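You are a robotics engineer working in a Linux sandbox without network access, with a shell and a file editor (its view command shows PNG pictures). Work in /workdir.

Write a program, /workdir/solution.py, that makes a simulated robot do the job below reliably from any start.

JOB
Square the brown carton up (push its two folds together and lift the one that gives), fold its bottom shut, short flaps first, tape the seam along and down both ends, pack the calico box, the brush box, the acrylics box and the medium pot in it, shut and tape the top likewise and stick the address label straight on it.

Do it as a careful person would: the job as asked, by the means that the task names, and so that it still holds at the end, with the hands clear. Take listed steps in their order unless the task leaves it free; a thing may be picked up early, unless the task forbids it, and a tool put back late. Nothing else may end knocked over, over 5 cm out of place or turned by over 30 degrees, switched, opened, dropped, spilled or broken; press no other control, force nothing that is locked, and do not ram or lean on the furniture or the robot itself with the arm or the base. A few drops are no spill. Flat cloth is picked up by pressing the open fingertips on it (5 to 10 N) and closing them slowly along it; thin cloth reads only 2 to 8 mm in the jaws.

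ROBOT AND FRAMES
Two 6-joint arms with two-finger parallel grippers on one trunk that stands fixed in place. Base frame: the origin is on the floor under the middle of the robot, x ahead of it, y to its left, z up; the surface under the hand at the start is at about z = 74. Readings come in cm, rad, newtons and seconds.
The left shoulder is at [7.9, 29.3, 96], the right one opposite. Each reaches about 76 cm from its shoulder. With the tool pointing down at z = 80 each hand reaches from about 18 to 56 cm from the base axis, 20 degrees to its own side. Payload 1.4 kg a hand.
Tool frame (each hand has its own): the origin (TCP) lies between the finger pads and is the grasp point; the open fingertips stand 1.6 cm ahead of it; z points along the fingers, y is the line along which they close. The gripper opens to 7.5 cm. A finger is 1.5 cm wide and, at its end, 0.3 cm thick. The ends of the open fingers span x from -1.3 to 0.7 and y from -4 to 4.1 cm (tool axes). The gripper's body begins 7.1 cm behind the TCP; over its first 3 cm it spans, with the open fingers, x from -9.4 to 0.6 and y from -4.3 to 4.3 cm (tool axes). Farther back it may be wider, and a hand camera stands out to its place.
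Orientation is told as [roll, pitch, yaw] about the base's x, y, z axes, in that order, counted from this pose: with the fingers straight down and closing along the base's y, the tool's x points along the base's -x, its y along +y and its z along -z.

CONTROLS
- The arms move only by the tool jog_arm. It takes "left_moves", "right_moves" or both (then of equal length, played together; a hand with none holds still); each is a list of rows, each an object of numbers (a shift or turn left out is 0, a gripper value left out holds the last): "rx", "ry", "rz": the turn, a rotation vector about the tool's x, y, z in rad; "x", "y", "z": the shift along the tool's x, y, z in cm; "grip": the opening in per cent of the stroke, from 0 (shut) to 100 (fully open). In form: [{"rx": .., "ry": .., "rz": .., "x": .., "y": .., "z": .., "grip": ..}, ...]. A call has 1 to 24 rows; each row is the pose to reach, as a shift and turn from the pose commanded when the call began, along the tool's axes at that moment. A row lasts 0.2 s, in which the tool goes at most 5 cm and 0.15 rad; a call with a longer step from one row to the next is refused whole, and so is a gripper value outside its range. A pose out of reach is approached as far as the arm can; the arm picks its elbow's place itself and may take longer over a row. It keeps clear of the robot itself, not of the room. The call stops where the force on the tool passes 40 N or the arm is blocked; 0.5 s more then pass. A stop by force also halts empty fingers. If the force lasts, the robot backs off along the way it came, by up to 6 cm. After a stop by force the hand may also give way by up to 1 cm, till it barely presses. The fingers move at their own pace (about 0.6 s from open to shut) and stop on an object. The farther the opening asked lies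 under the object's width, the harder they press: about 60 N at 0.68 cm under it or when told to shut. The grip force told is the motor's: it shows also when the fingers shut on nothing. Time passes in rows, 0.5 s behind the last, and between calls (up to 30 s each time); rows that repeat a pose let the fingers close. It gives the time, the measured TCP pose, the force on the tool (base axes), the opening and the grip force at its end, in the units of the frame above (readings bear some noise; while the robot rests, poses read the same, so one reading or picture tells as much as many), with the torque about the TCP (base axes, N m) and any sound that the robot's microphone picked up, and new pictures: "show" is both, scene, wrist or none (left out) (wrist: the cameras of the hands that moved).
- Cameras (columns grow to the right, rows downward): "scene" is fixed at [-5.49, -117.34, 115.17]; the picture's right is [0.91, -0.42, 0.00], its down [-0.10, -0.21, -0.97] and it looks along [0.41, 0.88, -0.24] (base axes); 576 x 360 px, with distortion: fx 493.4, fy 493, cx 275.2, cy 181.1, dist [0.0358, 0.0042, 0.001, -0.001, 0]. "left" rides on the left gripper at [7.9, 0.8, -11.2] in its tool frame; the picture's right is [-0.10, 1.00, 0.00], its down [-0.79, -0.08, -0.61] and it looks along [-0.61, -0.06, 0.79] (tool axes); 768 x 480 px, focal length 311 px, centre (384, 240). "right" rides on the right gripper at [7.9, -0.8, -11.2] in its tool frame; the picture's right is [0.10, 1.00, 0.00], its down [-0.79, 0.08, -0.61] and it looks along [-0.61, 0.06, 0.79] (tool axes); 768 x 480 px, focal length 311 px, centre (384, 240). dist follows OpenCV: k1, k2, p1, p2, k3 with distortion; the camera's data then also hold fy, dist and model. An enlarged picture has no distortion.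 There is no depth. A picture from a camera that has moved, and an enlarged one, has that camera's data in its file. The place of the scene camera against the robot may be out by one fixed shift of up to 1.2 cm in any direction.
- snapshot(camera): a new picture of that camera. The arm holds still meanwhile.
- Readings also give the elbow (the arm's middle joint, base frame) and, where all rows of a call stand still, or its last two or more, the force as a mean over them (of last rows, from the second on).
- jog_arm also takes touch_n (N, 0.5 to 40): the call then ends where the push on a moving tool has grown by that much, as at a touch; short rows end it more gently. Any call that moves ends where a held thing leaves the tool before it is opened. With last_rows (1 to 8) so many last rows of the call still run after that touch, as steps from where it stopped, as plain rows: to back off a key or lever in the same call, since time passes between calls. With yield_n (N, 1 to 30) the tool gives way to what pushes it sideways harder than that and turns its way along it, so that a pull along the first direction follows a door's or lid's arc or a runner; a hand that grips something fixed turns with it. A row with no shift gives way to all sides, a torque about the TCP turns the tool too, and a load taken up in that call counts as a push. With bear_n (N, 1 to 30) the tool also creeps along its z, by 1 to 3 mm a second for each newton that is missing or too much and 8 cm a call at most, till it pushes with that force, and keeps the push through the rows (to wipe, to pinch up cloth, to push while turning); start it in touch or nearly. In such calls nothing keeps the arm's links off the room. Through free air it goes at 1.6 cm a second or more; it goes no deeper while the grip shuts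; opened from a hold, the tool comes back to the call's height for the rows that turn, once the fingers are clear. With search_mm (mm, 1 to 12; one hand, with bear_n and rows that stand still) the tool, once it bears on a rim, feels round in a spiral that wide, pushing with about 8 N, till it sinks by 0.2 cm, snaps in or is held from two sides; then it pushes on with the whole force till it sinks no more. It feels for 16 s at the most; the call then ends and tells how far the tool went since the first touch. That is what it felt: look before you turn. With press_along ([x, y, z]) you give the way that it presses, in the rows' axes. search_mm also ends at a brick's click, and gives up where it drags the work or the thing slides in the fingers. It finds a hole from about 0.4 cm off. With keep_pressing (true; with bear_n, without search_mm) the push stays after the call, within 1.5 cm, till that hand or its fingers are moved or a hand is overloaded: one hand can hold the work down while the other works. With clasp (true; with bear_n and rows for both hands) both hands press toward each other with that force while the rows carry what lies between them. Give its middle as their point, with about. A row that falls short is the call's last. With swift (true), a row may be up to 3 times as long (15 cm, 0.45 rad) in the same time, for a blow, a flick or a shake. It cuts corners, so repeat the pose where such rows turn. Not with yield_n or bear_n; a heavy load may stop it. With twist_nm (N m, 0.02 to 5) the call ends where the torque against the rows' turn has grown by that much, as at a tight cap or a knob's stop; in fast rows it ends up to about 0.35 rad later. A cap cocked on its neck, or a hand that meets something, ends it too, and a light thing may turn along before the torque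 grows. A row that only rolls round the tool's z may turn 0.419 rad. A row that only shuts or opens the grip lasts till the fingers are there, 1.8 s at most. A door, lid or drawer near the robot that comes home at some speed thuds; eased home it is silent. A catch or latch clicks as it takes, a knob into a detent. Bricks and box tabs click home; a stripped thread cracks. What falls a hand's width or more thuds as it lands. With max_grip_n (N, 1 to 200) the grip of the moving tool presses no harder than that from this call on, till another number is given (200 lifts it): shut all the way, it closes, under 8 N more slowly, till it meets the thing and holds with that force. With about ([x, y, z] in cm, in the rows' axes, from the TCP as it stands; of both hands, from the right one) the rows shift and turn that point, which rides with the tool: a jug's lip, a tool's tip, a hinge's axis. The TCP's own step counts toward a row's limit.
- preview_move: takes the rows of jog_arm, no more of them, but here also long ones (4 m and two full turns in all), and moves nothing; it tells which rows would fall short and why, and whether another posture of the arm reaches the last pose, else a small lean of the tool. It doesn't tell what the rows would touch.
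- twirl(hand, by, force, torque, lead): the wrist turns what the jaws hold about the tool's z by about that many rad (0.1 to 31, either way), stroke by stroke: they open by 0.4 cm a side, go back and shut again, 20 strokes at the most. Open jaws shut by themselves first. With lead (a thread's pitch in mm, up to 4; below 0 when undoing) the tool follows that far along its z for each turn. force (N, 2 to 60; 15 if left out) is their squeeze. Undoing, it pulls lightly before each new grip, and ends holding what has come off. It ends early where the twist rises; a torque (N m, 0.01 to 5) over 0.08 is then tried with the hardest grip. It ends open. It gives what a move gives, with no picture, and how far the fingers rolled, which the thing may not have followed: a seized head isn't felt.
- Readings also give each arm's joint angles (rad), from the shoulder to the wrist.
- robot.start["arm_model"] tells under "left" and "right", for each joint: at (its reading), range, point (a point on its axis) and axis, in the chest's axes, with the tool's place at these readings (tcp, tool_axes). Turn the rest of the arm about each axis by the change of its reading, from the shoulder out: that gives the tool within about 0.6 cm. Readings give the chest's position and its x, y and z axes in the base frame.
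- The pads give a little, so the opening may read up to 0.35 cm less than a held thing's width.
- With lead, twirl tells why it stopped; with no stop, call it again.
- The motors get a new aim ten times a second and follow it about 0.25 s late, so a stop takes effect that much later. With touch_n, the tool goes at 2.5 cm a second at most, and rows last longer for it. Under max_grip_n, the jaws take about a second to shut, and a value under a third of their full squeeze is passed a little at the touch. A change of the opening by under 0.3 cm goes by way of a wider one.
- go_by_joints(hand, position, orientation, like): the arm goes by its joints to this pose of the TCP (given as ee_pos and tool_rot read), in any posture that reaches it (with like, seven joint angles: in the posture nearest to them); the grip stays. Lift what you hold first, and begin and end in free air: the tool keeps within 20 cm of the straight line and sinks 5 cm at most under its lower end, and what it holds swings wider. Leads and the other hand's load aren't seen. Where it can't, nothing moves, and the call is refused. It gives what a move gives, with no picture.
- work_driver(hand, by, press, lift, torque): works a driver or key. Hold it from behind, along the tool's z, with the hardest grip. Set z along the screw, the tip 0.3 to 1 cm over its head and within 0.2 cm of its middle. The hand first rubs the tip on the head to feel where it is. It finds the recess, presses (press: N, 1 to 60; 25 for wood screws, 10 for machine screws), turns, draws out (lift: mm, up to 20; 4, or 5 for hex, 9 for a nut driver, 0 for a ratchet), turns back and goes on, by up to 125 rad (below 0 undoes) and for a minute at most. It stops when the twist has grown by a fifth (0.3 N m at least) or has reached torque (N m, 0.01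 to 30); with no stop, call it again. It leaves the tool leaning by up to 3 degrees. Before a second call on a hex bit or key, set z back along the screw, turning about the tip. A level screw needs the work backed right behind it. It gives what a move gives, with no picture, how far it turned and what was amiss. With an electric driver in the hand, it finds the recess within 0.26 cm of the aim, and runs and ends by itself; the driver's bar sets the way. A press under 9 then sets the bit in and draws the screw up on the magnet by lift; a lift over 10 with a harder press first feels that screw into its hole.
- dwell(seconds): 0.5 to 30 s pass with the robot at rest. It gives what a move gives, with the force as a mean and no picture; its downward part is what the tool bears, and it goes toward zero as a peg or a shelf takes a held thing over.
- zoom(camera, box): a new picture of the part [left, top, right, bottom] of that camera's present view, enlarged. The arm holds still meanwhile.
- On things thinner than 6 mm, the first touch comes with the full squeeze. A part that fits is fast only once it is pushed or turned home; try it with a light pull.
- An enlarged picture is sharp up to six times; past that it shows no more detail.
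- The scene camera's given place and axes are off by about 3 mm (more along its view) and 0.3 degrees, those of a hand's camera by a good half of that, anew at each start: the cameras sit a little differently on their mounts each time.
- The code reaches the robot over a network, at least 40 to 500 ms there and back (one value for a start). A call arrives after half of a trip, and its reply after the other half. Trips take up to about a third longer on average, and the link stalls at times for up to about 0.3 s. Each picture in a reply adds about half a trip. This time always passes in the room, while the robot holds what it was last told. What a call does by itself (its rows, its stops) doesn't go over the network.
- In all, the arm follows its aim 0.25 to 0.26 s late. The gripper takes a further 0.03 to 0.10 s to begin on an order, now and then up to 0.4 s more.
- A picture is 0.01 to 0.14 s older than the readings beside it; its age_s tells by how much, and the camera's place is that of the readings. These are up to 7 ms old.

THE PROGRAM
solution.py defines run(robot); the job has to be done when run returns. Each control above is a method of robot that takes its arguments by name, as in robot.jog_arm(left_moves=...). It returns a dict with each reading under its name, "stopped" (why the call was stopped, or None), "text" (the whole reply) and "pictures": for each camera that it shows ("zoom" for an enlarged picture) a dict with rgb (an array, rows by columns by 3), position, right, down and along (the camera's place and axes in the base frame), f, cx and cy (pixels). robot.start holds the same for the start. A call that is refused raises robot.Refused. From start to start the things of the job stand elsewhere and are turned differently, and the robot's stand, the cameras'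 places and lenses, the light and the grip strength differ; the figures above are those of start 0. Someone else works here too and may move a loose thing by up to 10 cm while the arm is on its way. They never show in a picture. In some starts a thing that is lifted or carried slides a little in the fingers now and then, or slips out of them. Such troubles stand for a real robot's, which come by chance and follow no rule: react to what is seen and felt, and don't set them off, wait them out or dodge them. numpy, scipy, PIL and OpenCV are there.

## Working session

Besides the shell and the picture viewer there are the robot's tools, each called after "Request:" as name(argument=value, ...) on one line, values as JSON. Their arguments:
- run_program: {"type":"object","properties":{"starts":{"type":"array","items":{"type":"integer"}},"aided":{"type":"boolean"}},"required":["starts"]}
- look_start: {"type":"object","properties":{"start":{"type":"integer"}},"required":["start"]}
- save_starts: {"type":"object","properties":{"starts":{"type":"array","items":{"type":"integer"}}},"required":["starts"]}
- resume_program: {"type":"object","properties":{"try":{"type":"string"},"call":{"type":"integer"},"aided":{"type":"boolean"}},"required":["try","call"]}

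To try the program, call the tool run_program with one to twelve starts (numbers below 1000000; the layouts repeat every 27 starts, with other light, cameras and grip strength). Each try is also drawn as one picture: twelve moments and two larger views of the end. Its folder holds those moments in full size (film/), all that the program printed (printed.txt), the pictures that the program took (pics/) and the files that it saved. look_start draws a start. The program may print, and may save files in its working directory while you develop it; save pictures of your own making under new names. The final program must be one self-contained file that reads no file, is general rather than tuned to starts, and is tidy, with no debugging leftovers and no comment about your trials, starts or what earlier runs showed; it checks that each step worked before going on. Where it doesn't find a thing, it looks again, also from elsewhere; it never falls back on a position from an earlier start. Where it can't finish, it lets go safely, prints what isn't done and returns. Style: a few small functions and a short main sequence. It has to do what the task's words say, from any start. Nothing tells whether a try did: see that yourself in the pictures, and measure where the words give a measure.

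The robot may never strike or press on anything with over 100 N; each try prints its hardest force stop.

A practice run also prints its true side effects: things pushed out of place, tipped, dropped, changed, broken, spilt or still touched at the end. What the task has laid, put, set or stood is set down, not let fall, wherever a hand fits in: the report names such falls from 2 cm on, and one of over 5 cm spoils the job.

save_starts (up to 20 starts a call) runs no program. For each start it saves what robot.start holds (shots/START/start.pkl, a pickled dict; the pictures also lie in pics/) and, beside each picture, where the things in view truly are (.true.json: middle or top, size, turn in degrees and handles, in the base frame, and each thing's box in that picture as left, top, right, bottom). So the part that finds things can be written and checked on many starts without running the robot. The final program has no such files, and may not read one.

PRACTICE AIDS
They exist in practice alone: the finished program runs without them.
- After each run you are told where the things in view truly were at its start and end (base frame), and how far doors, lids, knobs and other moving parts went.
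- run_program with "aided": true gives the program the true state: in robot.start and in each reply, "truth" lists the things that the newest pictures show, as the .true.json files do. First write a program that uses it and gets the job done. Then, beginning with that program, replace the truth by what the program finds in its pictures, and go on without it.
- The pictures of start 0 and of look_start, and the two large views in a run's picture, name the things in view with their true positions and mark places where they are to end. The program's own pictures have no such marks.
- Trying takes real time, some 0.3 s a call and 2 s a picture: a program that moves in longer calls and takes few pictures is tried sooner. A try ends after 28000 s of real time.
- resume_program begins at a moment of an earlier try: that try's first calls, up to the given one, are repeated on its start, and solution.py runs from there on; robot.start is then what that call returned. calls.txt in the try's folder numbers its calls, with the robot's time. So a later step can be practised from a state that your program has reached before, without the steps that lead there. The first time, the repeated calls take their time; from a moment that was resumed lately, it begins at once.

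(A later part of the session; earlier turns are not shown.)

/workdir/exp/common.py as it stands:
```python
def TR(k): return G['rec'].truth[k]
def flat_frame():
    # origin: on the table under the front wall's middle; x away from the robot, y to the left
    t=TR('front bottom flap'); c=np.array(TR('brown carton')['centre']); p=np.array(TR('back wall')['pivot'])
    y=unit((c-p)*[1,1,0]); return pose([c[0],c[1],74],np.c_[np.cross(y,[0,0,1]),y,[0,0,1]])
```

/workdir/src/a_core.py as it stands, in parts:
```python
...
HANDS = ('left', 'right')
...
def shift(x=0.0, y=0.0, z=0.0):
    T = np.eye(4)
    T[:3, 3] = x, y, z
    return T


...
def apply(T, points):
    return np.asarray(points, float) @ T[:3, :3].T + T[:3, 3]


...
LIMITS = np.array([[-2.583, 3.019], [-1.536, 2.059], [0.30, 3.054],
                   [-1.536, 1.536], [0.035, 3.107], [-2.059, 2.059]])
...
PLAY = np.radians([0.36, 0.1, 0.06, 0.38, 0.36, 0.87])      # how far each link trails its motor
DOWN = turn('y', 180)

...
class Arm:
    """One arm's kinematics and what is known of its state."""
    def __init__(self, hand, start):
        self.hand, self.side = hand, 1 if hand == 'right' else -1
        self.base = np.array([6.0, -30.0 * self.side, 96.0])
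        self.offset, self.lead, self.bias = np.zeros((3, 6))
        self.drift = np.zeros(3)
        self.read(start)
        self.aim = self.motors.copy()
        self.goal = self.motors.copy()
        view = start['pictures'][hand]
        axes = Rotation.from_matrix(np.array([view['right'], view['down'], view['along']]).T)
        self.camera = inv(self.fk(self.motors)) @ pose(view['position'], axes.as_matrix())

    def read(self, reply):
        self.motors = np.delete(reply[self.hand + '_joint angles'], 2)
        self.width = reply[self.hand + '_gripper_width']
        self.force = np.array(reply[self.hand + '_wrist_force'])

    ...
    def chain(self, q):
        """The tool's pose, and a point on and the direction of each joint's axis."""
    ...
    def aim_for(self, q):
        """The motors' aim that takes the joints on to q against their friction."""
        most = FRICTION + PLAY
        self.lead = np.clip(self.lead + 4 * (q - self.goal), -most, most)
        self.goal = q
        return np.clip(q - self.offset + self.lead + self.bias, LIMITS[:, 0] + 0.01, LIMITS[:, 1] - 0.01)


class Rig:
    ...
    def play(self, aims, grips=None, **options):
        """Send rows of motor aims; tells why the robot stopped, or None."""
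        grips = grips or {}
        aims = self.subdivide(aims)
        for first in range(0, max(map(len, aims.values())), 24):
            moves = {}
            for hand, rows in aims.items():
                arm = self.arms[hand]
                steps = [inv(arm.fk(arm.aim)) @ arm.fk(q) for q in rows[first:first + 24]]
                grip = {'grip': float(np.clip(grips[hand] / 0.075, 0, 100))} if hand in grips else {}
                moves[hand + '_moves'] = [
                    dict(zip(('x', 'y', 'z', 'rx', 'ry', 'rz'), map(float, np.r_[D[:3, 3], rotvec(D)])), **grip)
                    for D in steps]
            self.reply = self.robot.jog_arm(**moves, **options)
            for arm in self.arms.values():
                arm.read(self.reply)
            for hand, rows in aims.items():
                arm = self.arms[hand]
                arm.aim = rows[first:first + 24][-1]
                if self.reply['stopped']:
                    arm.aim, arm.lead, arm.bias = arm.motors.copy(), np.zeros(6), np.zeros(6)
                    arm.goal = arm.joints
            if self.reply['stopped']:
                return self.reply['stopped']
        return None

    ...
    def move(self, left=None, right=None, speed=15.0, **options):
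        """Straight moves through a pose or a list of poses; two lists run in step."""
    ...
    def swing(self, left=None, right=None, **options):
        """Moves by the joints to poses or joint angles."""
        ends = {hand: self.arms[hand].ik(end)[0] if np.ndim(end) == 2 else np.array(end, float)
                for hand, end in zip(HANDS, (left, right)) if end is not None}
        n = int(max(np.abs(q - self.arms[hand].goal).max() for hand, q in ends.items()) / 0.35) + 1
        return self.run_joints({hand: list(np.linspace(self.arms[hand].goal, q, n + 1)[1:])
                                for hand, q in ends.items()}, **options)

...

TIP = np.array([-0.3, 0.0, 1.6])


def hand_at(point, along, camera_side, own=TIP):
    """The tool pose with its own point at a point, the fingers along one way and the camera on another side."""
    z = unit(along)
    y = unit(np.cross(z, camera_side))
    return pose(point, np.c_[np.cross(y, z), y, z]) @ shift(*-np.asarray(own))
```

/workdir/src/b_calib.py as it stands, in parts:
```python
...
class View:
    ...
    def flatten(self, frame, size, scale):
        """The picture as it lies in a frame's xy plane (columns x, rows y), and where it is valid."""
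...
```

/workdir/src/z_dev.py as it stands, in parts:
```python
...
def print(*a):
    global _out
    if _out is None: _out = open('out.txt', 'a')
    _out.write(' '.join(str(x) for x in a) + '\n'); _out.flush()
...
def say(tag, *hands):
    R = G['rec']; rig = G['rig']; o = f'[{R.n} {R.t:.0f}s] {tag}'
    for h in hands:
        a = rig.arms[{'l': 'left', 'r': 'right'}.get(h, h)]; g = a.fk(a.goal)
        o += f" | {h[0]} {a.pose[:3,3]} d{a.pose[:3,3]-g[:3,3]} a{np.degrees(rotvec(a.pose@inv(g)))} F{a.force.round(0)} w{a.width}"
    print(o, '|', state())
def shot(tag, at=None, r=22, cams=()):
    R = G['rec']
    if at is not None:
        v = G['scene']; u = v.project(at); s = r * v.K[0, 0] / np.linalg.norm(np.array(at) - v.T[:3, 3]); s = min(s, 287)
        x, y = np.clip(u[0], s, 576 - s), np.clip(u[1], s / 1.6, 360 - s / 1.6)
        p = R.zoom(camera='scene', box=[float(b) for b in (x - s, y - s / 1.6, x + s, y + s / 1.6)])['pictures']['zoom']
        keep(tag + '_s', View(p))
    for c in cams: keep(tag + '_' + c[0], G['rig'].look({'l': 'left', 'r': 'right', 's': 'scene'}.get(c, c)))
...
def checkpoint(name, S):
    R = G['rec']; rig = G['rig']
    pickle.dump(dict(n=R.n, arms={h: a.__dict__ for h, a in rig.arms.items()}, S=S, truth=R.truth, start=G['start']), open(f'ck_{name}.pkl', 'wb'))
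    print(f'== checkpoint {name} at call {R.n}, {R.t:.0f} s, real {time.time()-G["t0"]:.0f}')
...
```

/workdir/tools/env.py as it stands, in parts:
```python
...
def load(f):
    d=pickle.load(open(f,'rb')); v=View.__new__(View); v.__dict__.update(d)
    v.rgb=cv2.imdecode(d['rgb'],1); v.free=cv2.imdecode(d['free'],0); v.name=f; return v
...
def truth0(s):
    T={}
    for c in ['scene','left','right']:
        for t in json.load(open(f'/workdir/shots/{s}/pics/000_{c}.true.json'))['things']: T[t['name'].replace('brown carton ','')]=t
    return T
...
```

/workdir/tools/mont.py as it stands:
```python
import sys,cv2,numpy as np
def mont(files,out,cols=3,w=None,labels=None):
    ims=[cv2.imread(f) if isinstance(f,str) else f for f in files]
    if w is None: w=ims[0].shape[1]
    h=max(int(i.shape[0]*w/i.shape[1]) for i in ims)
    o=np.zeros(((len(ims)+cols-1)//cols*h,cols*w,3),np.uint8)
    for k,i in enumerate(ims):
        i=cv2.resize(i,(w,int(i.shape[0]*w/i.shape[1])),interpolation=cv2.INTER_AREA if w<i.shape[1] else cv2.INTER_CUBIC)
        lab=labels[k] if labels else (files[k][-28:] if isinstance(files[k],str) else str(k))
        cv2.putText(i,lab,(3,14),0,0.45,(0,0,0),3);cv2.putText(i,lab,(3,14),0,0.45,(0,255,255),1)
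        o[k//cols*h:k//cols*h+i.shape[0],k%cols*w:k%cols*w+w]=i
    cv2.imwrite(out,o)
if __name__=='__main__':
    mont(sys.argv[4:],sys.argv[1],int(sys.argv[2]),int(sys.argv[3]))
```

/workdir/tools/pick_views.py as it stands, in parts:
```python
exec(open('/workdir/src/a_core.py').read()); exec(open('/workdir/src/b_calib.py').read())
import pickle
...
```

```bash
cd /workdir && ./show 4 480
```

```text
03:41:48
## runs/010_start22
[16 25s] above | l [43.4  0.  83. ] d[-0.4 -0.1 -0.4] a[-0.1  0.6 -0.3] F[-0.  0.  1.] w0.0 | r [ 55.2 -41.   83.2] d[ 0.2 -0.3  0.1] a[-0.3 -0.7 -0.1] F[-4.  2. -0.] w0.0 | C[47.9, -12.0, 74.2] y-74 t0 W 2 178 2 B l0 r-0 f0 b0? T l0 r-0 f0? b0?
[17 27s] low | l [43.2  0.1 76.1] d[-0.6 -0.  -0.4] a[-0.   0.9 -0.3] F[0. 1. 1.] w0.0 | r [ 54.7 -41.   75.8] d[-0.3 -0.3 -0.2] a[-0.1 -0.   0.1] F[-0. -0.  1.] w0.0 | C[47.9, -12.0, 74.2] y-74 t0 W 2 178 2 B l0 r-0 f0 b0? T l0 r-0 f0? b0?
[18 28s] down | l [43.3  0.  75.8] d[-0.5 -0.1  0.8] a[-0.2  0.6 -0.3] F[-1.  2.  7.] w0.0 | r [ 54.7 -40.9  75.4] d[ 0.  -1.1  0.7] a[ 0.4 -0.6 -1.4] F[-2. -6.  6.] w0.0 | C[47.9, -12.0, 74.2] y-74 t0 W 2 178 2 B l0 r-0 f0 b0? T l0 r-0 f0? b0?
[19 30s] push | l [43.2  0.  75.8] d[-0.6 -0.1  0.8] a[-0.5  0.8 -0.3] F[-2.  2.  8.] w0.0 | r [ 54.3 -37.1  75.4] d[ 0.8 -1.6  0.4] a[-2.9 -2.  -1.4] F[ 2. -2.  0.] w0.0 | C[47.6, -11.1, 74.2] y-74 t0 W 2 178 2 B l0 r-0 f0? b0 T l0 r-0 f0? b0?
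[22 33s] 25 | l [43.3  0.  75.8] d[-0.5 -0.1  0.8] a[-0.8  1.  -0.3] F[-1.  4.  8.] w0.0 | r [ 53.9 -36.5  80. ] d[ 0.8 -2.7 -0.4] a[-5.2 -2.3 -1.9] F[ 4. -6.  0.] w0.0 | C[47.5, -10.8, 75.5] y-75 t7 W 2 178 2 B l0 r-0 f0 b0 T l0 r-0 f0? b0?
== checkpoint 25 at call 24, 33 s, real 12
[26 37s] 60 | l [43.3  0.  75.8] d[-0.5 -0.1  0.6] a[-0.8  1.  -0.3] F[-2.  2.  5.] w0.0 | r [ 55.  -34.   86.7] d[ 3.5 -5.4  1.1] a[-9.7 -8.6 -4.8] F[  4. -10.   2.] w0.0 | C[48.0, -10.2, 77.6] y-72 t18 W 2 178 2 B l0 r-0 f0 b0 T l0 r-0 f0? b0?
[27 37s]  | C[48.0, -10.2, 77.6] y-72 t18 W 2 178 2 B l0 r-0 f0 b0 T l0 r-0 f0? b0?
[28 40s] back | l [43.3  0.  75.8] d[-0.5 -0.1  0.6] a[-0.8  1.  -0.1] F[-0.  2.  5.] w0.0 | r [ 54.5 -36.3  80.2] d[ 1.7 -3.2  0.2] a[-5.8 -4.9 -1.1] F[-1. -2. -1.] w0.0 | C[47.7, -10.7, 75.6] y-74 t7 W 2 178 2 B l0 r-0 f0 b0 T l0 r-0 f0? b0?
[30 46s] 90 | l [43.6  1.8 75.9] d[-0.1  1.3  0.8] a[-0.7  2.7  2.2] F[-1.  5.  9.] w0.0 | r [ 56.4 -30.   91.1] d[ 6.5 -7.1  3.7] a[-12.  -17.   -8.2] F[  6. -13.   6.] w0.0 | C[48.4, -8.1, 79.0] y-68 t25 W 2 178 2 B l0 r-0 f0 b0 T l0 r-0 f0? b0?
[31 46s]  | C[48.4, -8.1, 78.9] y-68 t25 W 2 178 2 B l0 r-0 f0 b0 T l0 r-0 f0? b0?
[32 50s] back | l [43.7  1.8 75.9] d[0.  1.3 0.8] a[-0.7  2.2  2.3] F[-0.  3.  2.] w0.0 | r [ 53.7 -35.3  79.9] d[ 0.9 -2.2 -0.1] a[-3.8 -2.8 -0.8] F[-2. -1.  0.] w0.0 | C[47.6, -9.5, 75.6] y-75 t7 W 2 178 2 B l0 r-0 f-0 b0 T l0 r-0 f0? b0?
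   [34] !! stopped in row 19 (right hand): the arm was blocked (hand on something outside); the commanded pose is now the measured one
[34 56s] 110 | l [44.   2.  75.9] d[0.3 1.5 0.9] a[-0.8  3.5  4.6] F[-1.  2.  4.] w0.0 | r [ 58.2 -27.7  93.8] d[0. 0. 0.] a[0. 0. 0.] F[ 1. -2.  0.] w0.0 | C[49.2, -7.3, 79.9] y-64 t30 W 2 178 2 B l0 r-0 f-0 b0 T l0 r-0 f0? b0?
[35 56s]  | C[49.2, -7.3, 79.9] y-64 t30 W 2 178 2 B l0 r-0 f-0 b0 T l0 r-0 f0? b0?
[37 64s] back | l [43.7  3.2 75.6] d[-0.   2.6  0.6] a[1.9 3.8 3.8] F[-0.  3.  1.] w0.0 | r [ 53.3 -33.7  79.5] d[ 0.5 -0.6 -0.6] a[-2.9 -1.9  0.9] F[-2. -1. -0.] w0.0 | C[47.4, -8.3, 75.4] y-76 t6 W 2 178 2 B l0 r-0 f-0 b0 T l0 r-0 f0? b0?
[38 64s]  | C[47.4, -8.3, 75.4] y-76 t6 W 2 178 2 B l0 r-0 f-0 b0 T l0 r-0 f0? b0?
end 38 calls 64 s real 53 cpu 1
```

View /workdir/tmp/a.png

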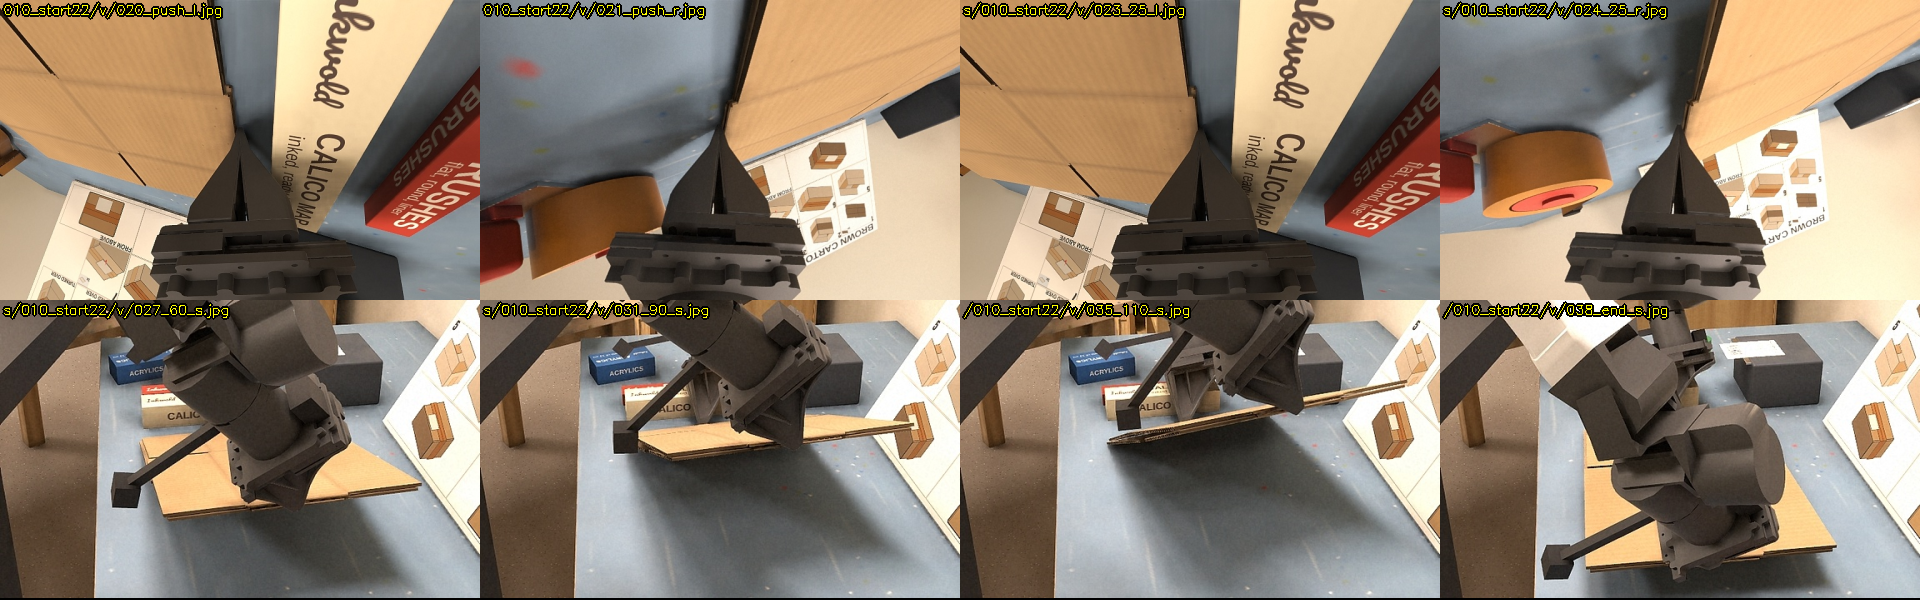

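```bash
cd /workdir && cat tools/env.py | head -50; python3 - <<'E'
import cv2,numpy as np,pickle
o=[]
for f,(x,y) in (('020_push_l',(360,150)),('021_push_r',(410,160)),('023_25_l',(365,160)),('024_25_r',(400,165))):
    d=pickle.load(open(f'runs/010_start22/v/{f}.pkl','rb')); im=cv2.imdecode(d['rgb'],1)[:,:,::-1]
    o.append(cv2.resize(im[y-70:y+70,x-40:x+40],None,fx=5,fy=5,interpolation=cv2.INTER_CUBIC))
cv2.imwrite('tmp/a.png',np.hstack(o))
for k,v in d['truth'].items(): print(k,{a:b for a,b in v.items() if a not in('name',)})
E
```

```text
import glob,os,pickle,sys,json
os.environ['OPENBLAS_NUM_THREADS']='1'
for f in sorted(glob.glob('/workdir/src/[a-y]_*.py')): exec(compile(open(f).read(),f,'exec'))
np.set_printoptions(precision=2,suppress=True,linewidth=220)
sys.path.insert(0,'/workdir/tools')
from mont import mont
def load(f):
    d=pickle.load(open(f,'rb')); v=View.__new__(View); v.__dict__.update(d)
    v.rgb=cv2.imdecode(d['rgb'],1); v.free=cv2.imdecode(d['free'],0); v.name=f; return v
def start(s): return pickle.load(open(f'/workdir/shots/{s}/start.pkl','rb'))
def truth0(s):
    T={}
    for c in ['scene','left','right']:
        for t in json.load(open(f'/workdir/shots/{s}/pics/000_{c}.true.json'))['things']: T[t['name'].replace('brown carton ','')]=t
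    return T
def draw_box(im,v,T,size,col=(0,255,0),k=1):
    P=np.array([[a,b,c] for a in(-1,1) for b in(-1,1) for c in(-1,1)])*np.array(size)/2; uv=((v.project(apply(T,P))+.5)*k-.5)
    for i in range(8):
        for b in(1,2,4):
            if not i&b: cv2.line(im,tuple((uv[i]*16).astype(int).tolist()),tuple((uv[i|b]*16).astype(int).tolist()),col,1,cv2.LINE_AA,4)
def draw_line(im,v,P,col=(0,255,0),closed=False,k=1):
    cv2.polylines(im,[(((v.project(P)+.5)*k-.5)*16).astype(np.int32)],closed,col,1,cv2.LINE_AA,4)
right top flap {'centre': [60.3, -26.3, 78.0], 'handles': [[63.2, -25.5, 78.0]], 'moves': 'turns', 'axis': [0.26, -0.95, 0.16], 'pivot': [56.6, -27.3, 78.0], 'now': -0.0, 'shut_open': [90.0, 0.0]}
left top flap {'centre': [54.5, -5.2, 75.7], 'handles': [[57.4, -4.4, 75.7]], 'moves': 'turns', 'axis': [-0.26, 0.95, -0.16], 'pivot': [50.8, -6.2, 75.7], 'now': 0.0, 'shut_open': [90.0, 0.0]}
left wall {'centre': [46.6, -7.4, 75.7], 'moves': 'turns', 'axis': [-0.96, -0.26, 0.0], 'pivot': [48.5, -14.5, 76.7], 'now': 2.0, 'shut_open': [90.0, 0.0]}
back wall {'centre': [51.4, -25.1, 78.2], 'moves': 'turns', 'axis': [-0.96, -0.26, 0.0], 'pivot': [54.3, -35.6, 79.4], 'now': 178.0, 'shut_open': [90.0, 0.0]}
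inside {'top': [43.2, -11.0, 83.1], 'size': [20.8, 13.8], 'yaw': -75.0}
right wall {'centre': [52.3, -28.5, 78.0], 'moves': 'turns', 'axis': [-0.96, -0.26, 0.0], 'pivot': [50.4, -21.3, 77.0], 'now': 2.0, 'shut_open': [90.0, 0.0]}
calico box {'centre': [40.2, 4.0, 75.8], 'size': [17.0, 4.0, 3.6], 'yaw': 16.0, 'tilt': 0, 'foot_top_z': [74.0, 77.6]}
brush box {'centre': [38.2, 10.7, 75.0], 'size': [16.5, 3.0, 2.0], 'yaw': 16.0, 'tilt': 0, 'foot_top_z': [74.0, 76.0]}
medium pot {'centre': [46.8, 27.6, 75.9], 'size': [4.4, 4.4, 3.8], 'yaw': 43.0, 'tilt': 0, 'foot_top_z': [74.0, 77.8]}
right bottom flap {'centre': [44.4, -30.7, 78.0], 'handles': [[40.9, -29.2, 77.7]], 'moves': 'turns', 'axis': [-0.26, 0.95, -0.16], 'pivot': [48.1, -29.7, 78.0], 'now': -0.0, 'shut_open': [90.0, 0.0]}
front bottom flap {'centre': [39.2, -13.1, 75.5], 'handles': [[35.4, -10.4, 75.1]], 'moves': 'turns', 'axis': [-0.26, 0.96, -0.12], 'pivot': [42.9, -12.1, 75.5], 'now': 0.0, 'shut_open': [90.0, 0.0]}
left bottom flap {'centre': [38.6, -9.5, 75.7], 'handles': [[36.4, -12.6, 76.1]], 'moves': 'turns', 'axis': [0.26, -0.95, 0.16], 'pivot': [42.3, -8.5, 75.7], 'now': 0.0, 'shut_open': [90.0, 0.0]}
acrylics box {'centre': [27.9, 18.3, 75.7], 'size': [10.0, 5.2, 3.4], 'yaw': -150.0, 'tilt': 0, 'foot_top_z': [74.0, 77.4]}
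brown carton {'centre': [47.5, -10.8, 75.5], 'size': [22.0, 9.6, 0.4], 'yaw': -75.0, 'tilt': 7, 'foot_top_z': [74.0, 77.0]}
address label {'centre': [56.1, 14.8, 81.5], 'size': [6.0, 9.0, 0.0], 'yaw': -74.0, 'tilt': 0, 'foot_top_z': [81.4, 81.6]}
back bottom flap {'centre': [43.1, -27.3, 78.3], 'handles': [[41.1, -31.5, 78.7]], 'moves': 'turns', 'axis': [0.26, -0.96, 0.12], 'pivot': [46.8, -26.3, 78.3], 'now': 0.0, 'shut_open': [90.0, 0.0]}
```

View /workdir/tmp/a.png

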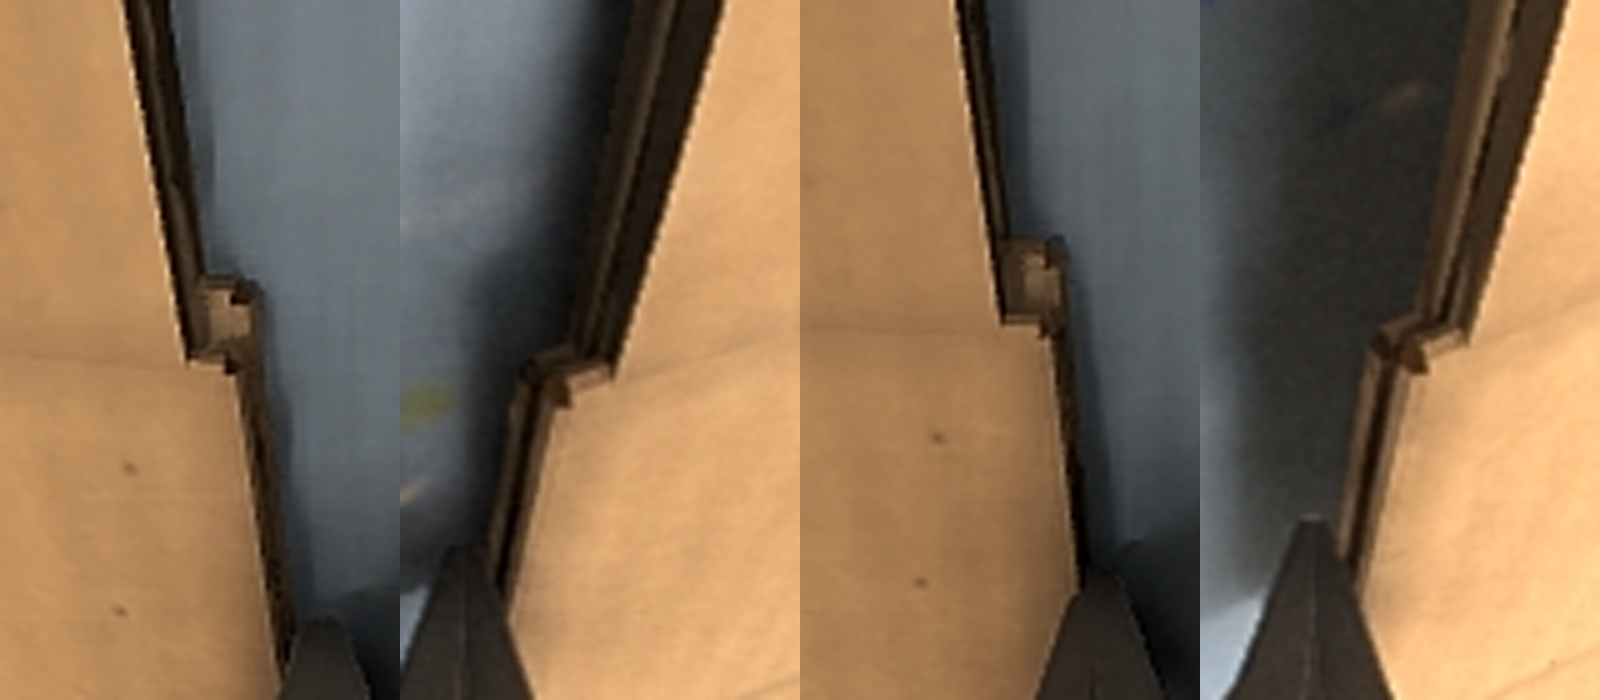

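```bash
cd /workdir && ls runs/008_start22/v | head -30; python3 - <<'E'
exec(open('tools/env.py').read())
T=truth0(22)
for k in ('left wall','back wall','right wall'):
    if k in T: print(k,T[k])
ck=pickle.load(open('runs/010_start22/ck_25.pkl','rb')); F=ck['S']['F']
log=pickle.load(open('runs/010_start22/log.pkl','rb'))
r=[l for l in log if l[0]==22][0][2]
for h in HANDS:
    a=Arm.__new__(Arm); a.__dict__.update(ck['arms'][h])
    Tt,p,ax=a.chain(a.motors); J=np.r_[np.cross(ax,Tt[:3,3]-p).T/100,ax.T]
    tau=J.T@np.r_[r[h+'_wrist_force'],r[h+'_moment']]
    print(tau,np.degrees(a.motors-a.aim),tau/(a.motors-a.aim))
ims=[]
for f in sorted(glob.glob('runs/008_start22/v/*.pkl')):
    v=load(f)
    if v.hand!='right': continue
    fl,va=v.flatten(F@shift(-15,-29,1.22),(30,43),14); ims.append(fl[:,:,::-1]); print(f,v.T[:3,3])
cv2.imwrite('tmp/a.png',np.hstack(ims[:4]))
E
```

```text
left wall {'name': 'brown carton left wall', 'centre': [46.9, -8.7, 74.8], 'moves': 'turns', 'axis': [-0.96, -0.28, 0.0], 'pivot': [49.0, -15.9, 74.9], 'now': 2.0, 'shut_open': [90.0, 0.0], 'box': [343, 201, 469, 275]}
back wall {'name': 'brown carton back wall', 'centre': [52.0, -26.4, 75.1], 'moves': 'turns', 'axis': [-0.96, -0.28, 0.0], 'pivot': [55.1, -37.0, 74.9], 'now': 178.0, 'shut_open': [90.0, 0.0], 'box': [182, 217, 361, 284]}
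[-0.85 -3.04 -0.89  0.3  -0.06 -0.07] [-0.48 -2.56 -0.66  2.29  0.04 -0.7 ] [102.65  67.88  76.77   7.54 -89.43   5.51]
[-2.35 -0.91 -1.97 -1.27  0.75 -0.33] [-1.94  1.16 -1.32 -3.72  2.54 -2.1 ] [ 69.29 -44.98  85.5   19.51  16.86   9.13]ls: cannot access 'runs/008_start22/v': No such file or directory
Traceback (most recent call last):
  File "<stdin>", line 18, in <module>
ValueError: need at least one array to concatenate
```

View /workdir/tmp/a.png

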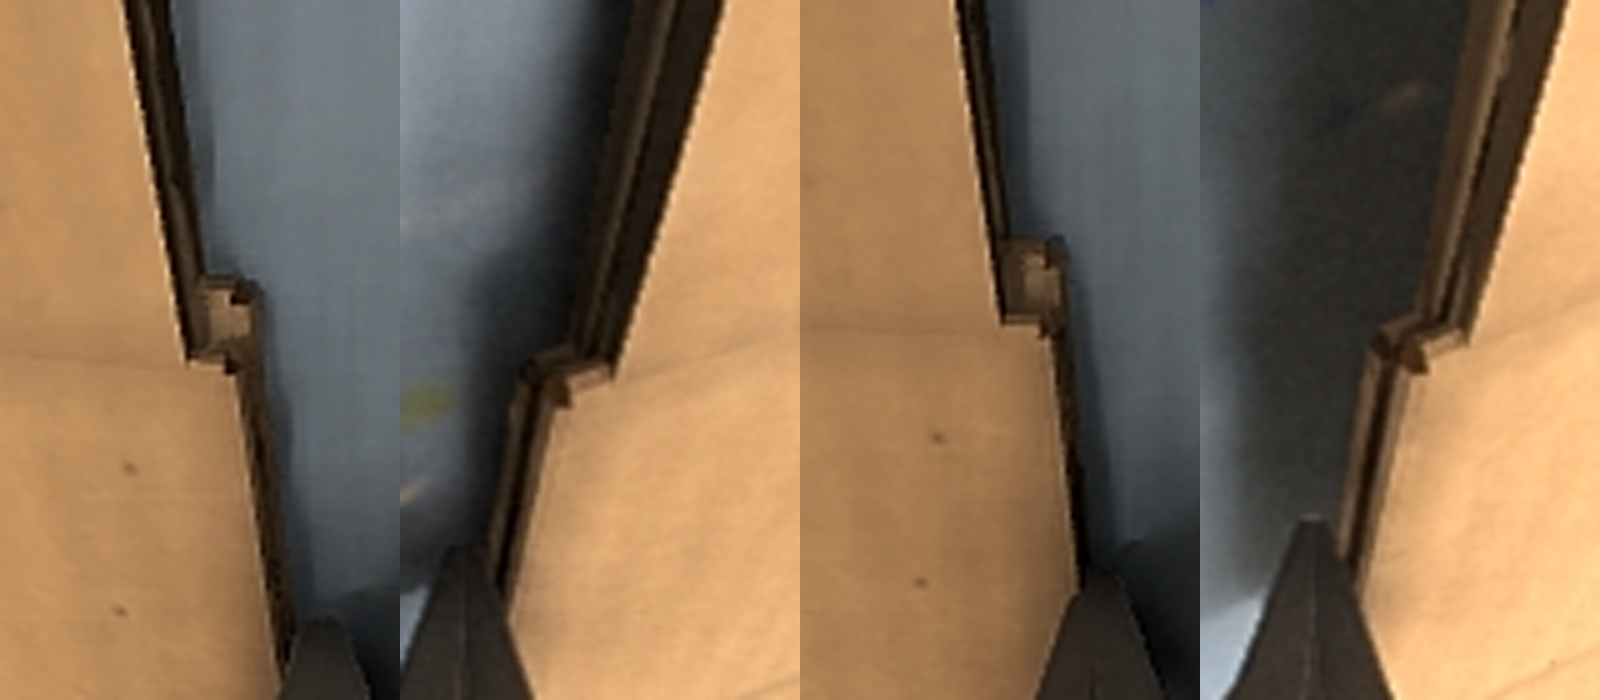

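```bash
cd /workdir && ls runs/007_start22 runs/008_start22; cat exp/e4.py; python3 - <<'E'
exec(open('tools/env.py').read())
ck=pickle.load(open('runs/010_start22/ck_25.pkl','rb')); F=ck['S']['F']
ims=[]
for f in sorted(glob.glob('runs/007_start22/v/*.pkl')):
    v=load(f)
    if v.hand!='right': continue
    fl,va=v.flatten(F@shift(-15,-29,1.22),(30,43),14); ims.append(fl[:,:,::-1]); print(f,v.T[:3,3])
cv2.imwrite('tmp/a.png',np.hstack(ims[:4]))
E
```

```text
runs/007_start22:
calls.txt
ck_cal.pkl
film
film.png
log.pkl
out.txt
pics
printed.txt
solution.py
v

runs/008_start22:
calls.txt
ck_cal.pkl
film
film.png
log.pkl
out.txt
pics
printed.txt
solution.py
def experiment(rig,S):
    t=time.process_time()
    views,(err,X,cnt)=survey(rig)
    print(cnt,len(X),time.process_time()-t)
    for a in rig.arms.values(): print(np.degrees(a.offset))
    for i,v in enumerate(views): keep(f'sv{i:02d}',v)
    S['err']=err;S['X']=X
    checkpoint('cal',S)
runs/007_start22/v/015_sv01.pkl [ 23.03 -12.61 107.03]
runs/007_start22/v/015_sv03.pkl [ 30.04 -17.91 111.17]
runs/007_start22/v/015_sv05.pkl [ 13.11 -26.13  99.35]
runs/007_start22/v/015_sv07.pkl [ 18.95 -40.85 104.59]
runs/007_start22/v/015_sv09.pkl [ 17.01 -36.75  95.54]
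runs/007_start22/v/015_sv11.pkl [ 22.03 -34.67 105.49]
```

View /workdir/tmp/a.png

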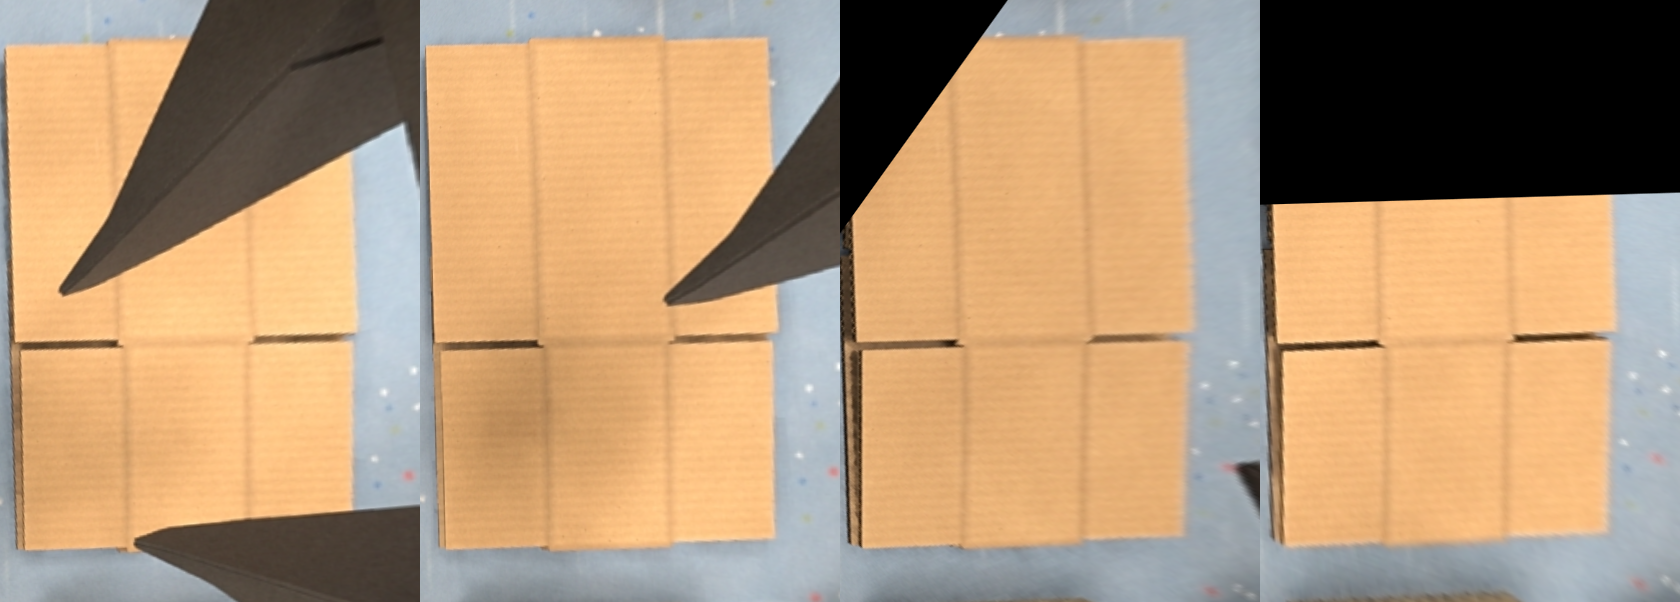

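```bash
cd /workdir && python3 - <<'E'
s=open('src/a_core.py').read()
s=s.replace("DOWN = turn","STIFFNESS = np.array([8000, 8000, 8000, 1000, 1000, 1000])  # N cm per rad\nTIP = np.array([-0.3, 0.0, 1.6])\nDOWN = turn")
s=s.replace("\nTIP = np.array([-0.3, 0.0, 1.6])\n\n\ndef hand_at","\ndef hand_at")
s=s.replace("        self.drift = np.zeros(3)\n","        self.drift, self.push = np.zeros((2, 3))\n")
s=s.replace("""        return np.clip(q - self.offset + self.lead + self.bias, LIMITS""","""        T, points, axes = self.chain(q)
        strain = np.cross(axes, apply(T, TIP) - points) @ self.push / STIFFNESS
        return np.clip(q - self.offset + self.lead + self.bias + strain, LIMITS""")
s=s.replace("arm.aim, arm.lead, arm.bias = arm.motors.copy(), np.zeros(6), np.zeros(6)","arm.aim, arm.lead, arm.bias, arm.push = arm.motors.copy(), np.zeros(6), np.zeros(6), np.zeros(3)")
open('src/a_core.py','w').write(s)
E
cat > exp/e7.py <<'E'
def experiment(rig,S):
    F=flat_frame(); S['F']=F; at=apply(F,[0,-5,8]); Y=F[:3,1]; Z=F[:3,2]
    L=lambda y,z,t=0.: F@hand_at([-1,y,z],[0.25,-t,-1],[-1,0,0])
    R=lambda y,z,t=-0.1: F@hand_at([-1,y,z],[0.4,t,-1],[-1,0,0])
    rig.swing(L(12,8),R(-28,8),grips=dict(left=0,right=0),hold=3); say('above','l','r')
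    rig.move(L(12,0.3),R(-28,0.7),speed=6); say('low','l','r')
    rig.left.push=-15*Z
    rig.move(L(12,0.3),R(-25.5,0.7),speed=3); say('touch','l','r')
    for f in (8,14,20,26):
        rig.left.push=-15*Z-0.5*f*Y; rig.right.push=f*Y
        rig.move(L(12,0.3),R(-25.5,0.7),speed=3); say(f'push{f}','l','r')
        rig.move(right=R(-25.4,2.7),speed=3,hold=3); say(f'lift','l','r'); shot(f'p{f}',cams='r'); say('')
        if TR('back wall')['now']<175: break
    checkpoint('gave',S)
    shot('end',at,28,'l'); say('')
E
./mk exp/e7.py runs/008_start22/ck_cal.pkl
```

```text
03:43:34
end 32 calls 0 s real 0 cpu 0
```

Request:
resume_program(try="008_start22", call=15, aided=true)

```text
start 22: the program ran to its end; ended at 45 s after 17 calls; force stops 0; side effects: none; picture: runs/011_start22/film.png
truly, at the start (base frame, cm): brown carton middle [47.9, -12.0, 74.2], turned -74.0 degrees; calico box middle [40.2, 4.0, 75.8], turned 16.0 degrees; brown carton inside top [43.8, -13.2, 81.8], turned -74.0 degrees; brush box middle [38.2, 10.7, 75.0], turned 16.0 degrees; acrylics box middle [27.9, 18.3, 75.7], turned -150.0 degrees; medium pot middle [46.8, 27.6, 75.9], turned 43.0 degrees; address label middle [56.1, 14.8, 81.5], turned -74.0 degrees; brown carton left bottom flap middle [39.0, -10.9, 74.8], turned to 0.0 degrees (shut 90.0, open 0.0); brown carton front bottom flap middle [39.6, -14.4, 74.2], turned to 0.0 degrees (shut 90.0, open 0.0); brown carton left wall middle [46.9, -8.7, 74.8], turned to 2.0 degrees (shut 90.0, open 0.0); brown carton back bottom flap middle [43.7, -28.8, 75.1], turned to 0.0 degrees (shut 90.0, open 0.0); label feeder middle [59.8, 15.8, 77.7], turned -74.0 degrees; brown carton left top flap middle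 [54.8, -6.4, 74.8], turned to 0.0 degrees (shut 90.0, open 0.0); brown carton right bottom flap middle [45.1, -32.1, 74.4], turned to -0.0 degrees (shut 90.0, open 0.0); brown carton back wall middle [52.0, -26.4, 75.1], turned to 178.0 degrees (shut 90.0, open 0.0); brown carton front top flap middle [56.2, -9.7, 74.2], turned to 0.0 degrees (shut 90.0, open 0.0)
truly, at the end (base frame, cm): brown carton middle [47.7, -11.3, 74.2], turned -75.0 degrees; calico box middle [40.2, 4.0, 75.8], turned 16.0 degrees; brown carton inside top [43.7, -12.4, 81.9], turned -75.0 degrees; brush box middle [38.2, 10.7, 75.0], turned 16.0 degrees; acrylics box middle [27.9, 18.3, 75.7], turned -150.0 degrees; medium pot middle [46.8, 27.6, 75.9], turned 43.0 degrees; address label middle [56.1, 14.8, 81.5], turned -74.0 degrees; brown carton left wall middle [46.8, -7.9, 74.8], turned to 2.0 degrees (shut 90.0, open 0.0); brown carton right wall middle [52.5, -29.2, 74.4], turned to 2.0 degrees (shut 90.0, open 0.0); brown carton left bottom flap middle [38.9, -10.0, 74.8], turned to 0.0 degrees (shut 90.0, open 0.0); brown carton right bottom flap middle [44.6, -31.3, 74.4], turned to -0.0 degrees (shut 90.0, open 0.0); brown carton back wall middle [51.6, -25.8, 75.1], turned to 178.0 degrees (shut 90.0, open 0.0); brown carton front bottom flap middle [39.4, -13.5, 74.2], turned to -0.0 degrees (shut 90.0, open 0.0); brown carton back bottom flap middle [43.3, -28.0, 75.1], turned to 0.0 degrees (shut 90.0, open 0.0); brown carton right top flap middle [60.5, -27.0, 74.5], turned to 0.2 degrees (shut 90.0, open 0.0); brown carton left top flap middle [54.8, -5.7, 74.8], turned to 0.0 degrees (shut 90.0, open 0.0)
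truly, parts that move: brown carton left bottom flap turns from 90 (shut) to 0 (open) degrees: 0 at the start, 0 to 0 on the way, 0 at the end; brown carton front bottom flap turns from 90 (shut) to 0 (open) degrees: 0 at the start, 0 to 0 on the way, -0 at the end; brown carton left wall turns from 90 (shut) to 0 (open) degrees: 2 at the start, 2 to 2 on the way, 2 at the end; brown carton back bottom flap turns from 90 (shut) to 0 (open) degrees: 0 at the start, 0 to 0 on the way, 0 at the end; brown carton left top flap turns from 90 (shut) to 0 (open) degrees: 0 at the start, 0 to 0 on the way, 0 at the end; brown carton right bottom flap turns from 90 (shut) to 0 (open) degrees: -0 at the start, -0 to -0 on the way, -0 at the end; brown carton back wall turns from 90 (shut) to 0 (open) degrees: 178 at the start, 178 to 178 on the way, 178 at the end; brown carton front top flap turns from 90 (shut) to 0 (open) degrees: 0 at the start, 0 to 0 on the way, 0 at the end
```

```bash
cd /workdir && ./show 4 480
```

```text
03:44:13
## runs/011_start22
[16 24s] above | l [42.7 -1.4 83.2] d[-0.2 -0.5 -0.2] a[ 0.3 -0.4  0. ] F[-3.  2. -0.] w0.0 | r [ 53.9 -39.2  83.4] d[0.1 0.1 0.1] a[-0.6 -0.2  0.3] F[-4.  1. -0.] w0.0 | C[47.9, -12.0, 74.2] y-74 t0 W 2 178 2 B l0 r-0 f0 b0? T l0 r-0 f0? b0?
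[17 26s] low | l [42.3 -1.1 76. ] d[-0.6 -0.2  0.2] a[0.5 0.  0.5] F[-1.  0.  7.] w0.0 | r [ 53.4 -39.2  75.8] d[-0.4  0.1 -0.2] a[-0.6  0.6  0.2] F[0. 0. 1.] w0.0 | C[47.9, -12.0, 74.2] y-74 t0 W 2 178 2 B l0 r-0 f0 b0? T l0 r-0 f0? b0?
[18 29s] touch | l [42.3 -1.  75.8] d[-0.7 -0.1  0. ] a[0.8 0.  0.3] F[-2.  1. 20.] w0.0 | r [ 52.9 -37.3  75.6] d[-0.3 -0.4 -0.4] a[-1.   0.4 -0.6] F[ 2. -1. -1.] w0.0 | C[47.8, -11.5, 74.2] y-74 t0 W 2 178 2 B l0 r-0 f0 b0 T l0 r-0 f0? b0?
[19 30s] push8 | l [42.4 -0.9 75.9] d[-0.6 -0.   0.1] a[ 0.9 -0.1  0.1] F[-3.  4. 20.] w0.0 | r [ 53.  -36.9  75.6] d[-0.2 -0.  -0.5] a[-1.   0.  -0.4] F[ 4. -9. -1.] w0.0 | C[47.8, -11.2, 74.2] y-74 t0 W 2 178 2 B l0 r-0 f0 b0 T l0 r-0 f0? b0?
[20 32s] lift | l [42.3 -0.9 75.8] d[-0.6 -0.   0. ] a[0.9 0.1 0.1] F[-3.  5. 20.] w0.0 | r [ 52.5 -36.9  77.8] d[-0.5 -0.1 -0.3] a[-0.9  1.7 -0.4] F[ 1. -7. -2.] w0.0 | C[47.7, -11.3, 74.8] y-75 t3 W 2 178 2 B l0 r-0 f0 b0 T l0 r-0 f0? b0?
[21 32s]  | C[47.7, -11.3, 74.8] y-75 t3 W 2 178 2 B l0 r-0 f0 b0 T l0 r-0 f0? b0?
[22 34s] push14 | l [42.5 -1.  75.9] d[-0.5 -0.1  0.1] a[ 0.6 -0.1  0.1] F[-4.  6. 20.] w0.0 | r [ 52.8 -36.6  75.6] d[-0.3  0.3 -0.4] a[-0.5  0.5 -0.1] F[  3. -14.   1.] w0.0 | C[47.8, -11.2, 74.2] y-74 t0 W 2 178 2 B l0 r-0 f0 b0 T l0 r-0 f0? b0?
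[23 36s] lift | l [42.5 -1.  75.9] d[-0.5 -0.1  0.1] a[ 0.6 -0.1  0.1] F[-3.  8. 21.] w0.0 | r [ 52.5 -36.6  77.9] d[-0.6  0.2 -0.2] a[-0.3  1.8 -0. ] F[  3. -12.  -0.] w0.0 | C[47.7, -11.3, 74.9] y-75 t3 W 2 178 2 B l0 r-0 f-0 b0 T l0 r-0 f0? b0?
[24 36s]  | C[47.7, -11.3, 74.9] y-75 t3 W 2 178 2 B l0 r-0 f-0 b0 T l0 r-0 f0? b0?
[25 38s] push20 | l [42.4 -1.1 75.9] d[-0.5 -0.1  0.1] a[ 0.5 -0.1 -0. ] F[-4. 10. 20.] w0.0 | r [ 52.5 -36.5  75.6] d[-0.7  0.4 -0.5] a[-0.1  0.7  0. ] F[  6. -18.   1.] w0.0 | C[47.7, -11.3, 74.2] y-75 t0 W 2 178 2 B l0 r-0 f-0 b0 T l0 r0 f0? b0?
[26 40s] lift | l [42.5 -1.1 75.9] d[-0.5 -0.2  0.1] a[ 0.5 -0.1 -0. ] F[-6. 11. 20.] w0.0 | r [ 52.3 -36.3  78. ] d[-0.8  0.5 -0.1] a[0.1 2.  0.4] F[  4. -18.   0.] w0.0 | C[47.7, -11.3, 74.9] y-75 t4 W 2 178 2 B l0 r-0 f-0 b0 T l0 r0 f0? b0?
[27 40s]  | C[47.7, -11.3, 74.9] y-75 t4 W 2 178 2 B l0 r-0 f-0 b0 T l0 r0 f0? b0?
   [28] !! stopped in row 6 (right hand): the arm was blocked (hand on something outside); the commanded pose is now the measured one
[28 43s] push26 | l [42.4 -1.4 76. ] d[0. 0. 0.] a[0. 0. 0.] F[-2.  1.  2.] w0.0 | r [ 52.2 -36.6  75.5] d[0. 0. 0.] a[0. 0. 0.] F[ 1. -3. -0.] w0.0 | C[47.7, -11.3, 74.2] y-75 t0 W 2 178 2 B l0 r-0 f-0 b0 T l0 r0 f0? b0?
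[29 45s] lift | l [42.5 -1.2 76.1] d[0.1 0.2 0.1] a[ 0.2 -0.1  0.2] F[-0.  1.  1.] w0.0 | r [ 52.7 -36.2  77.6] d[-0.4  0.6 -0.5] a[ 1.7  1.2 -0.1] F[-1. -0. -2.] w0.0 | C[47.7, -11.3, 74.2] y-75 t0 W 2 178 2 B l0 r-0 f-0 b0 T l0 r0 f0? b0?
[30 45s]  | C[47.7, -11.3, 74.2] y-75 t0 W 2 178 2 B l0 r-0 f-0 b0 T l0 r0 f0? b0?
== checkpoint gave at call 30, 45 s, real 21
[32 45s]  | C[47.7, -11.3, 74.2] y-75 t0 W 2 178 2 B l0 r-0 f-0 b0 T l0 r0 f0? b0?
end 32 calls 45 s real 23 cpu 1
```

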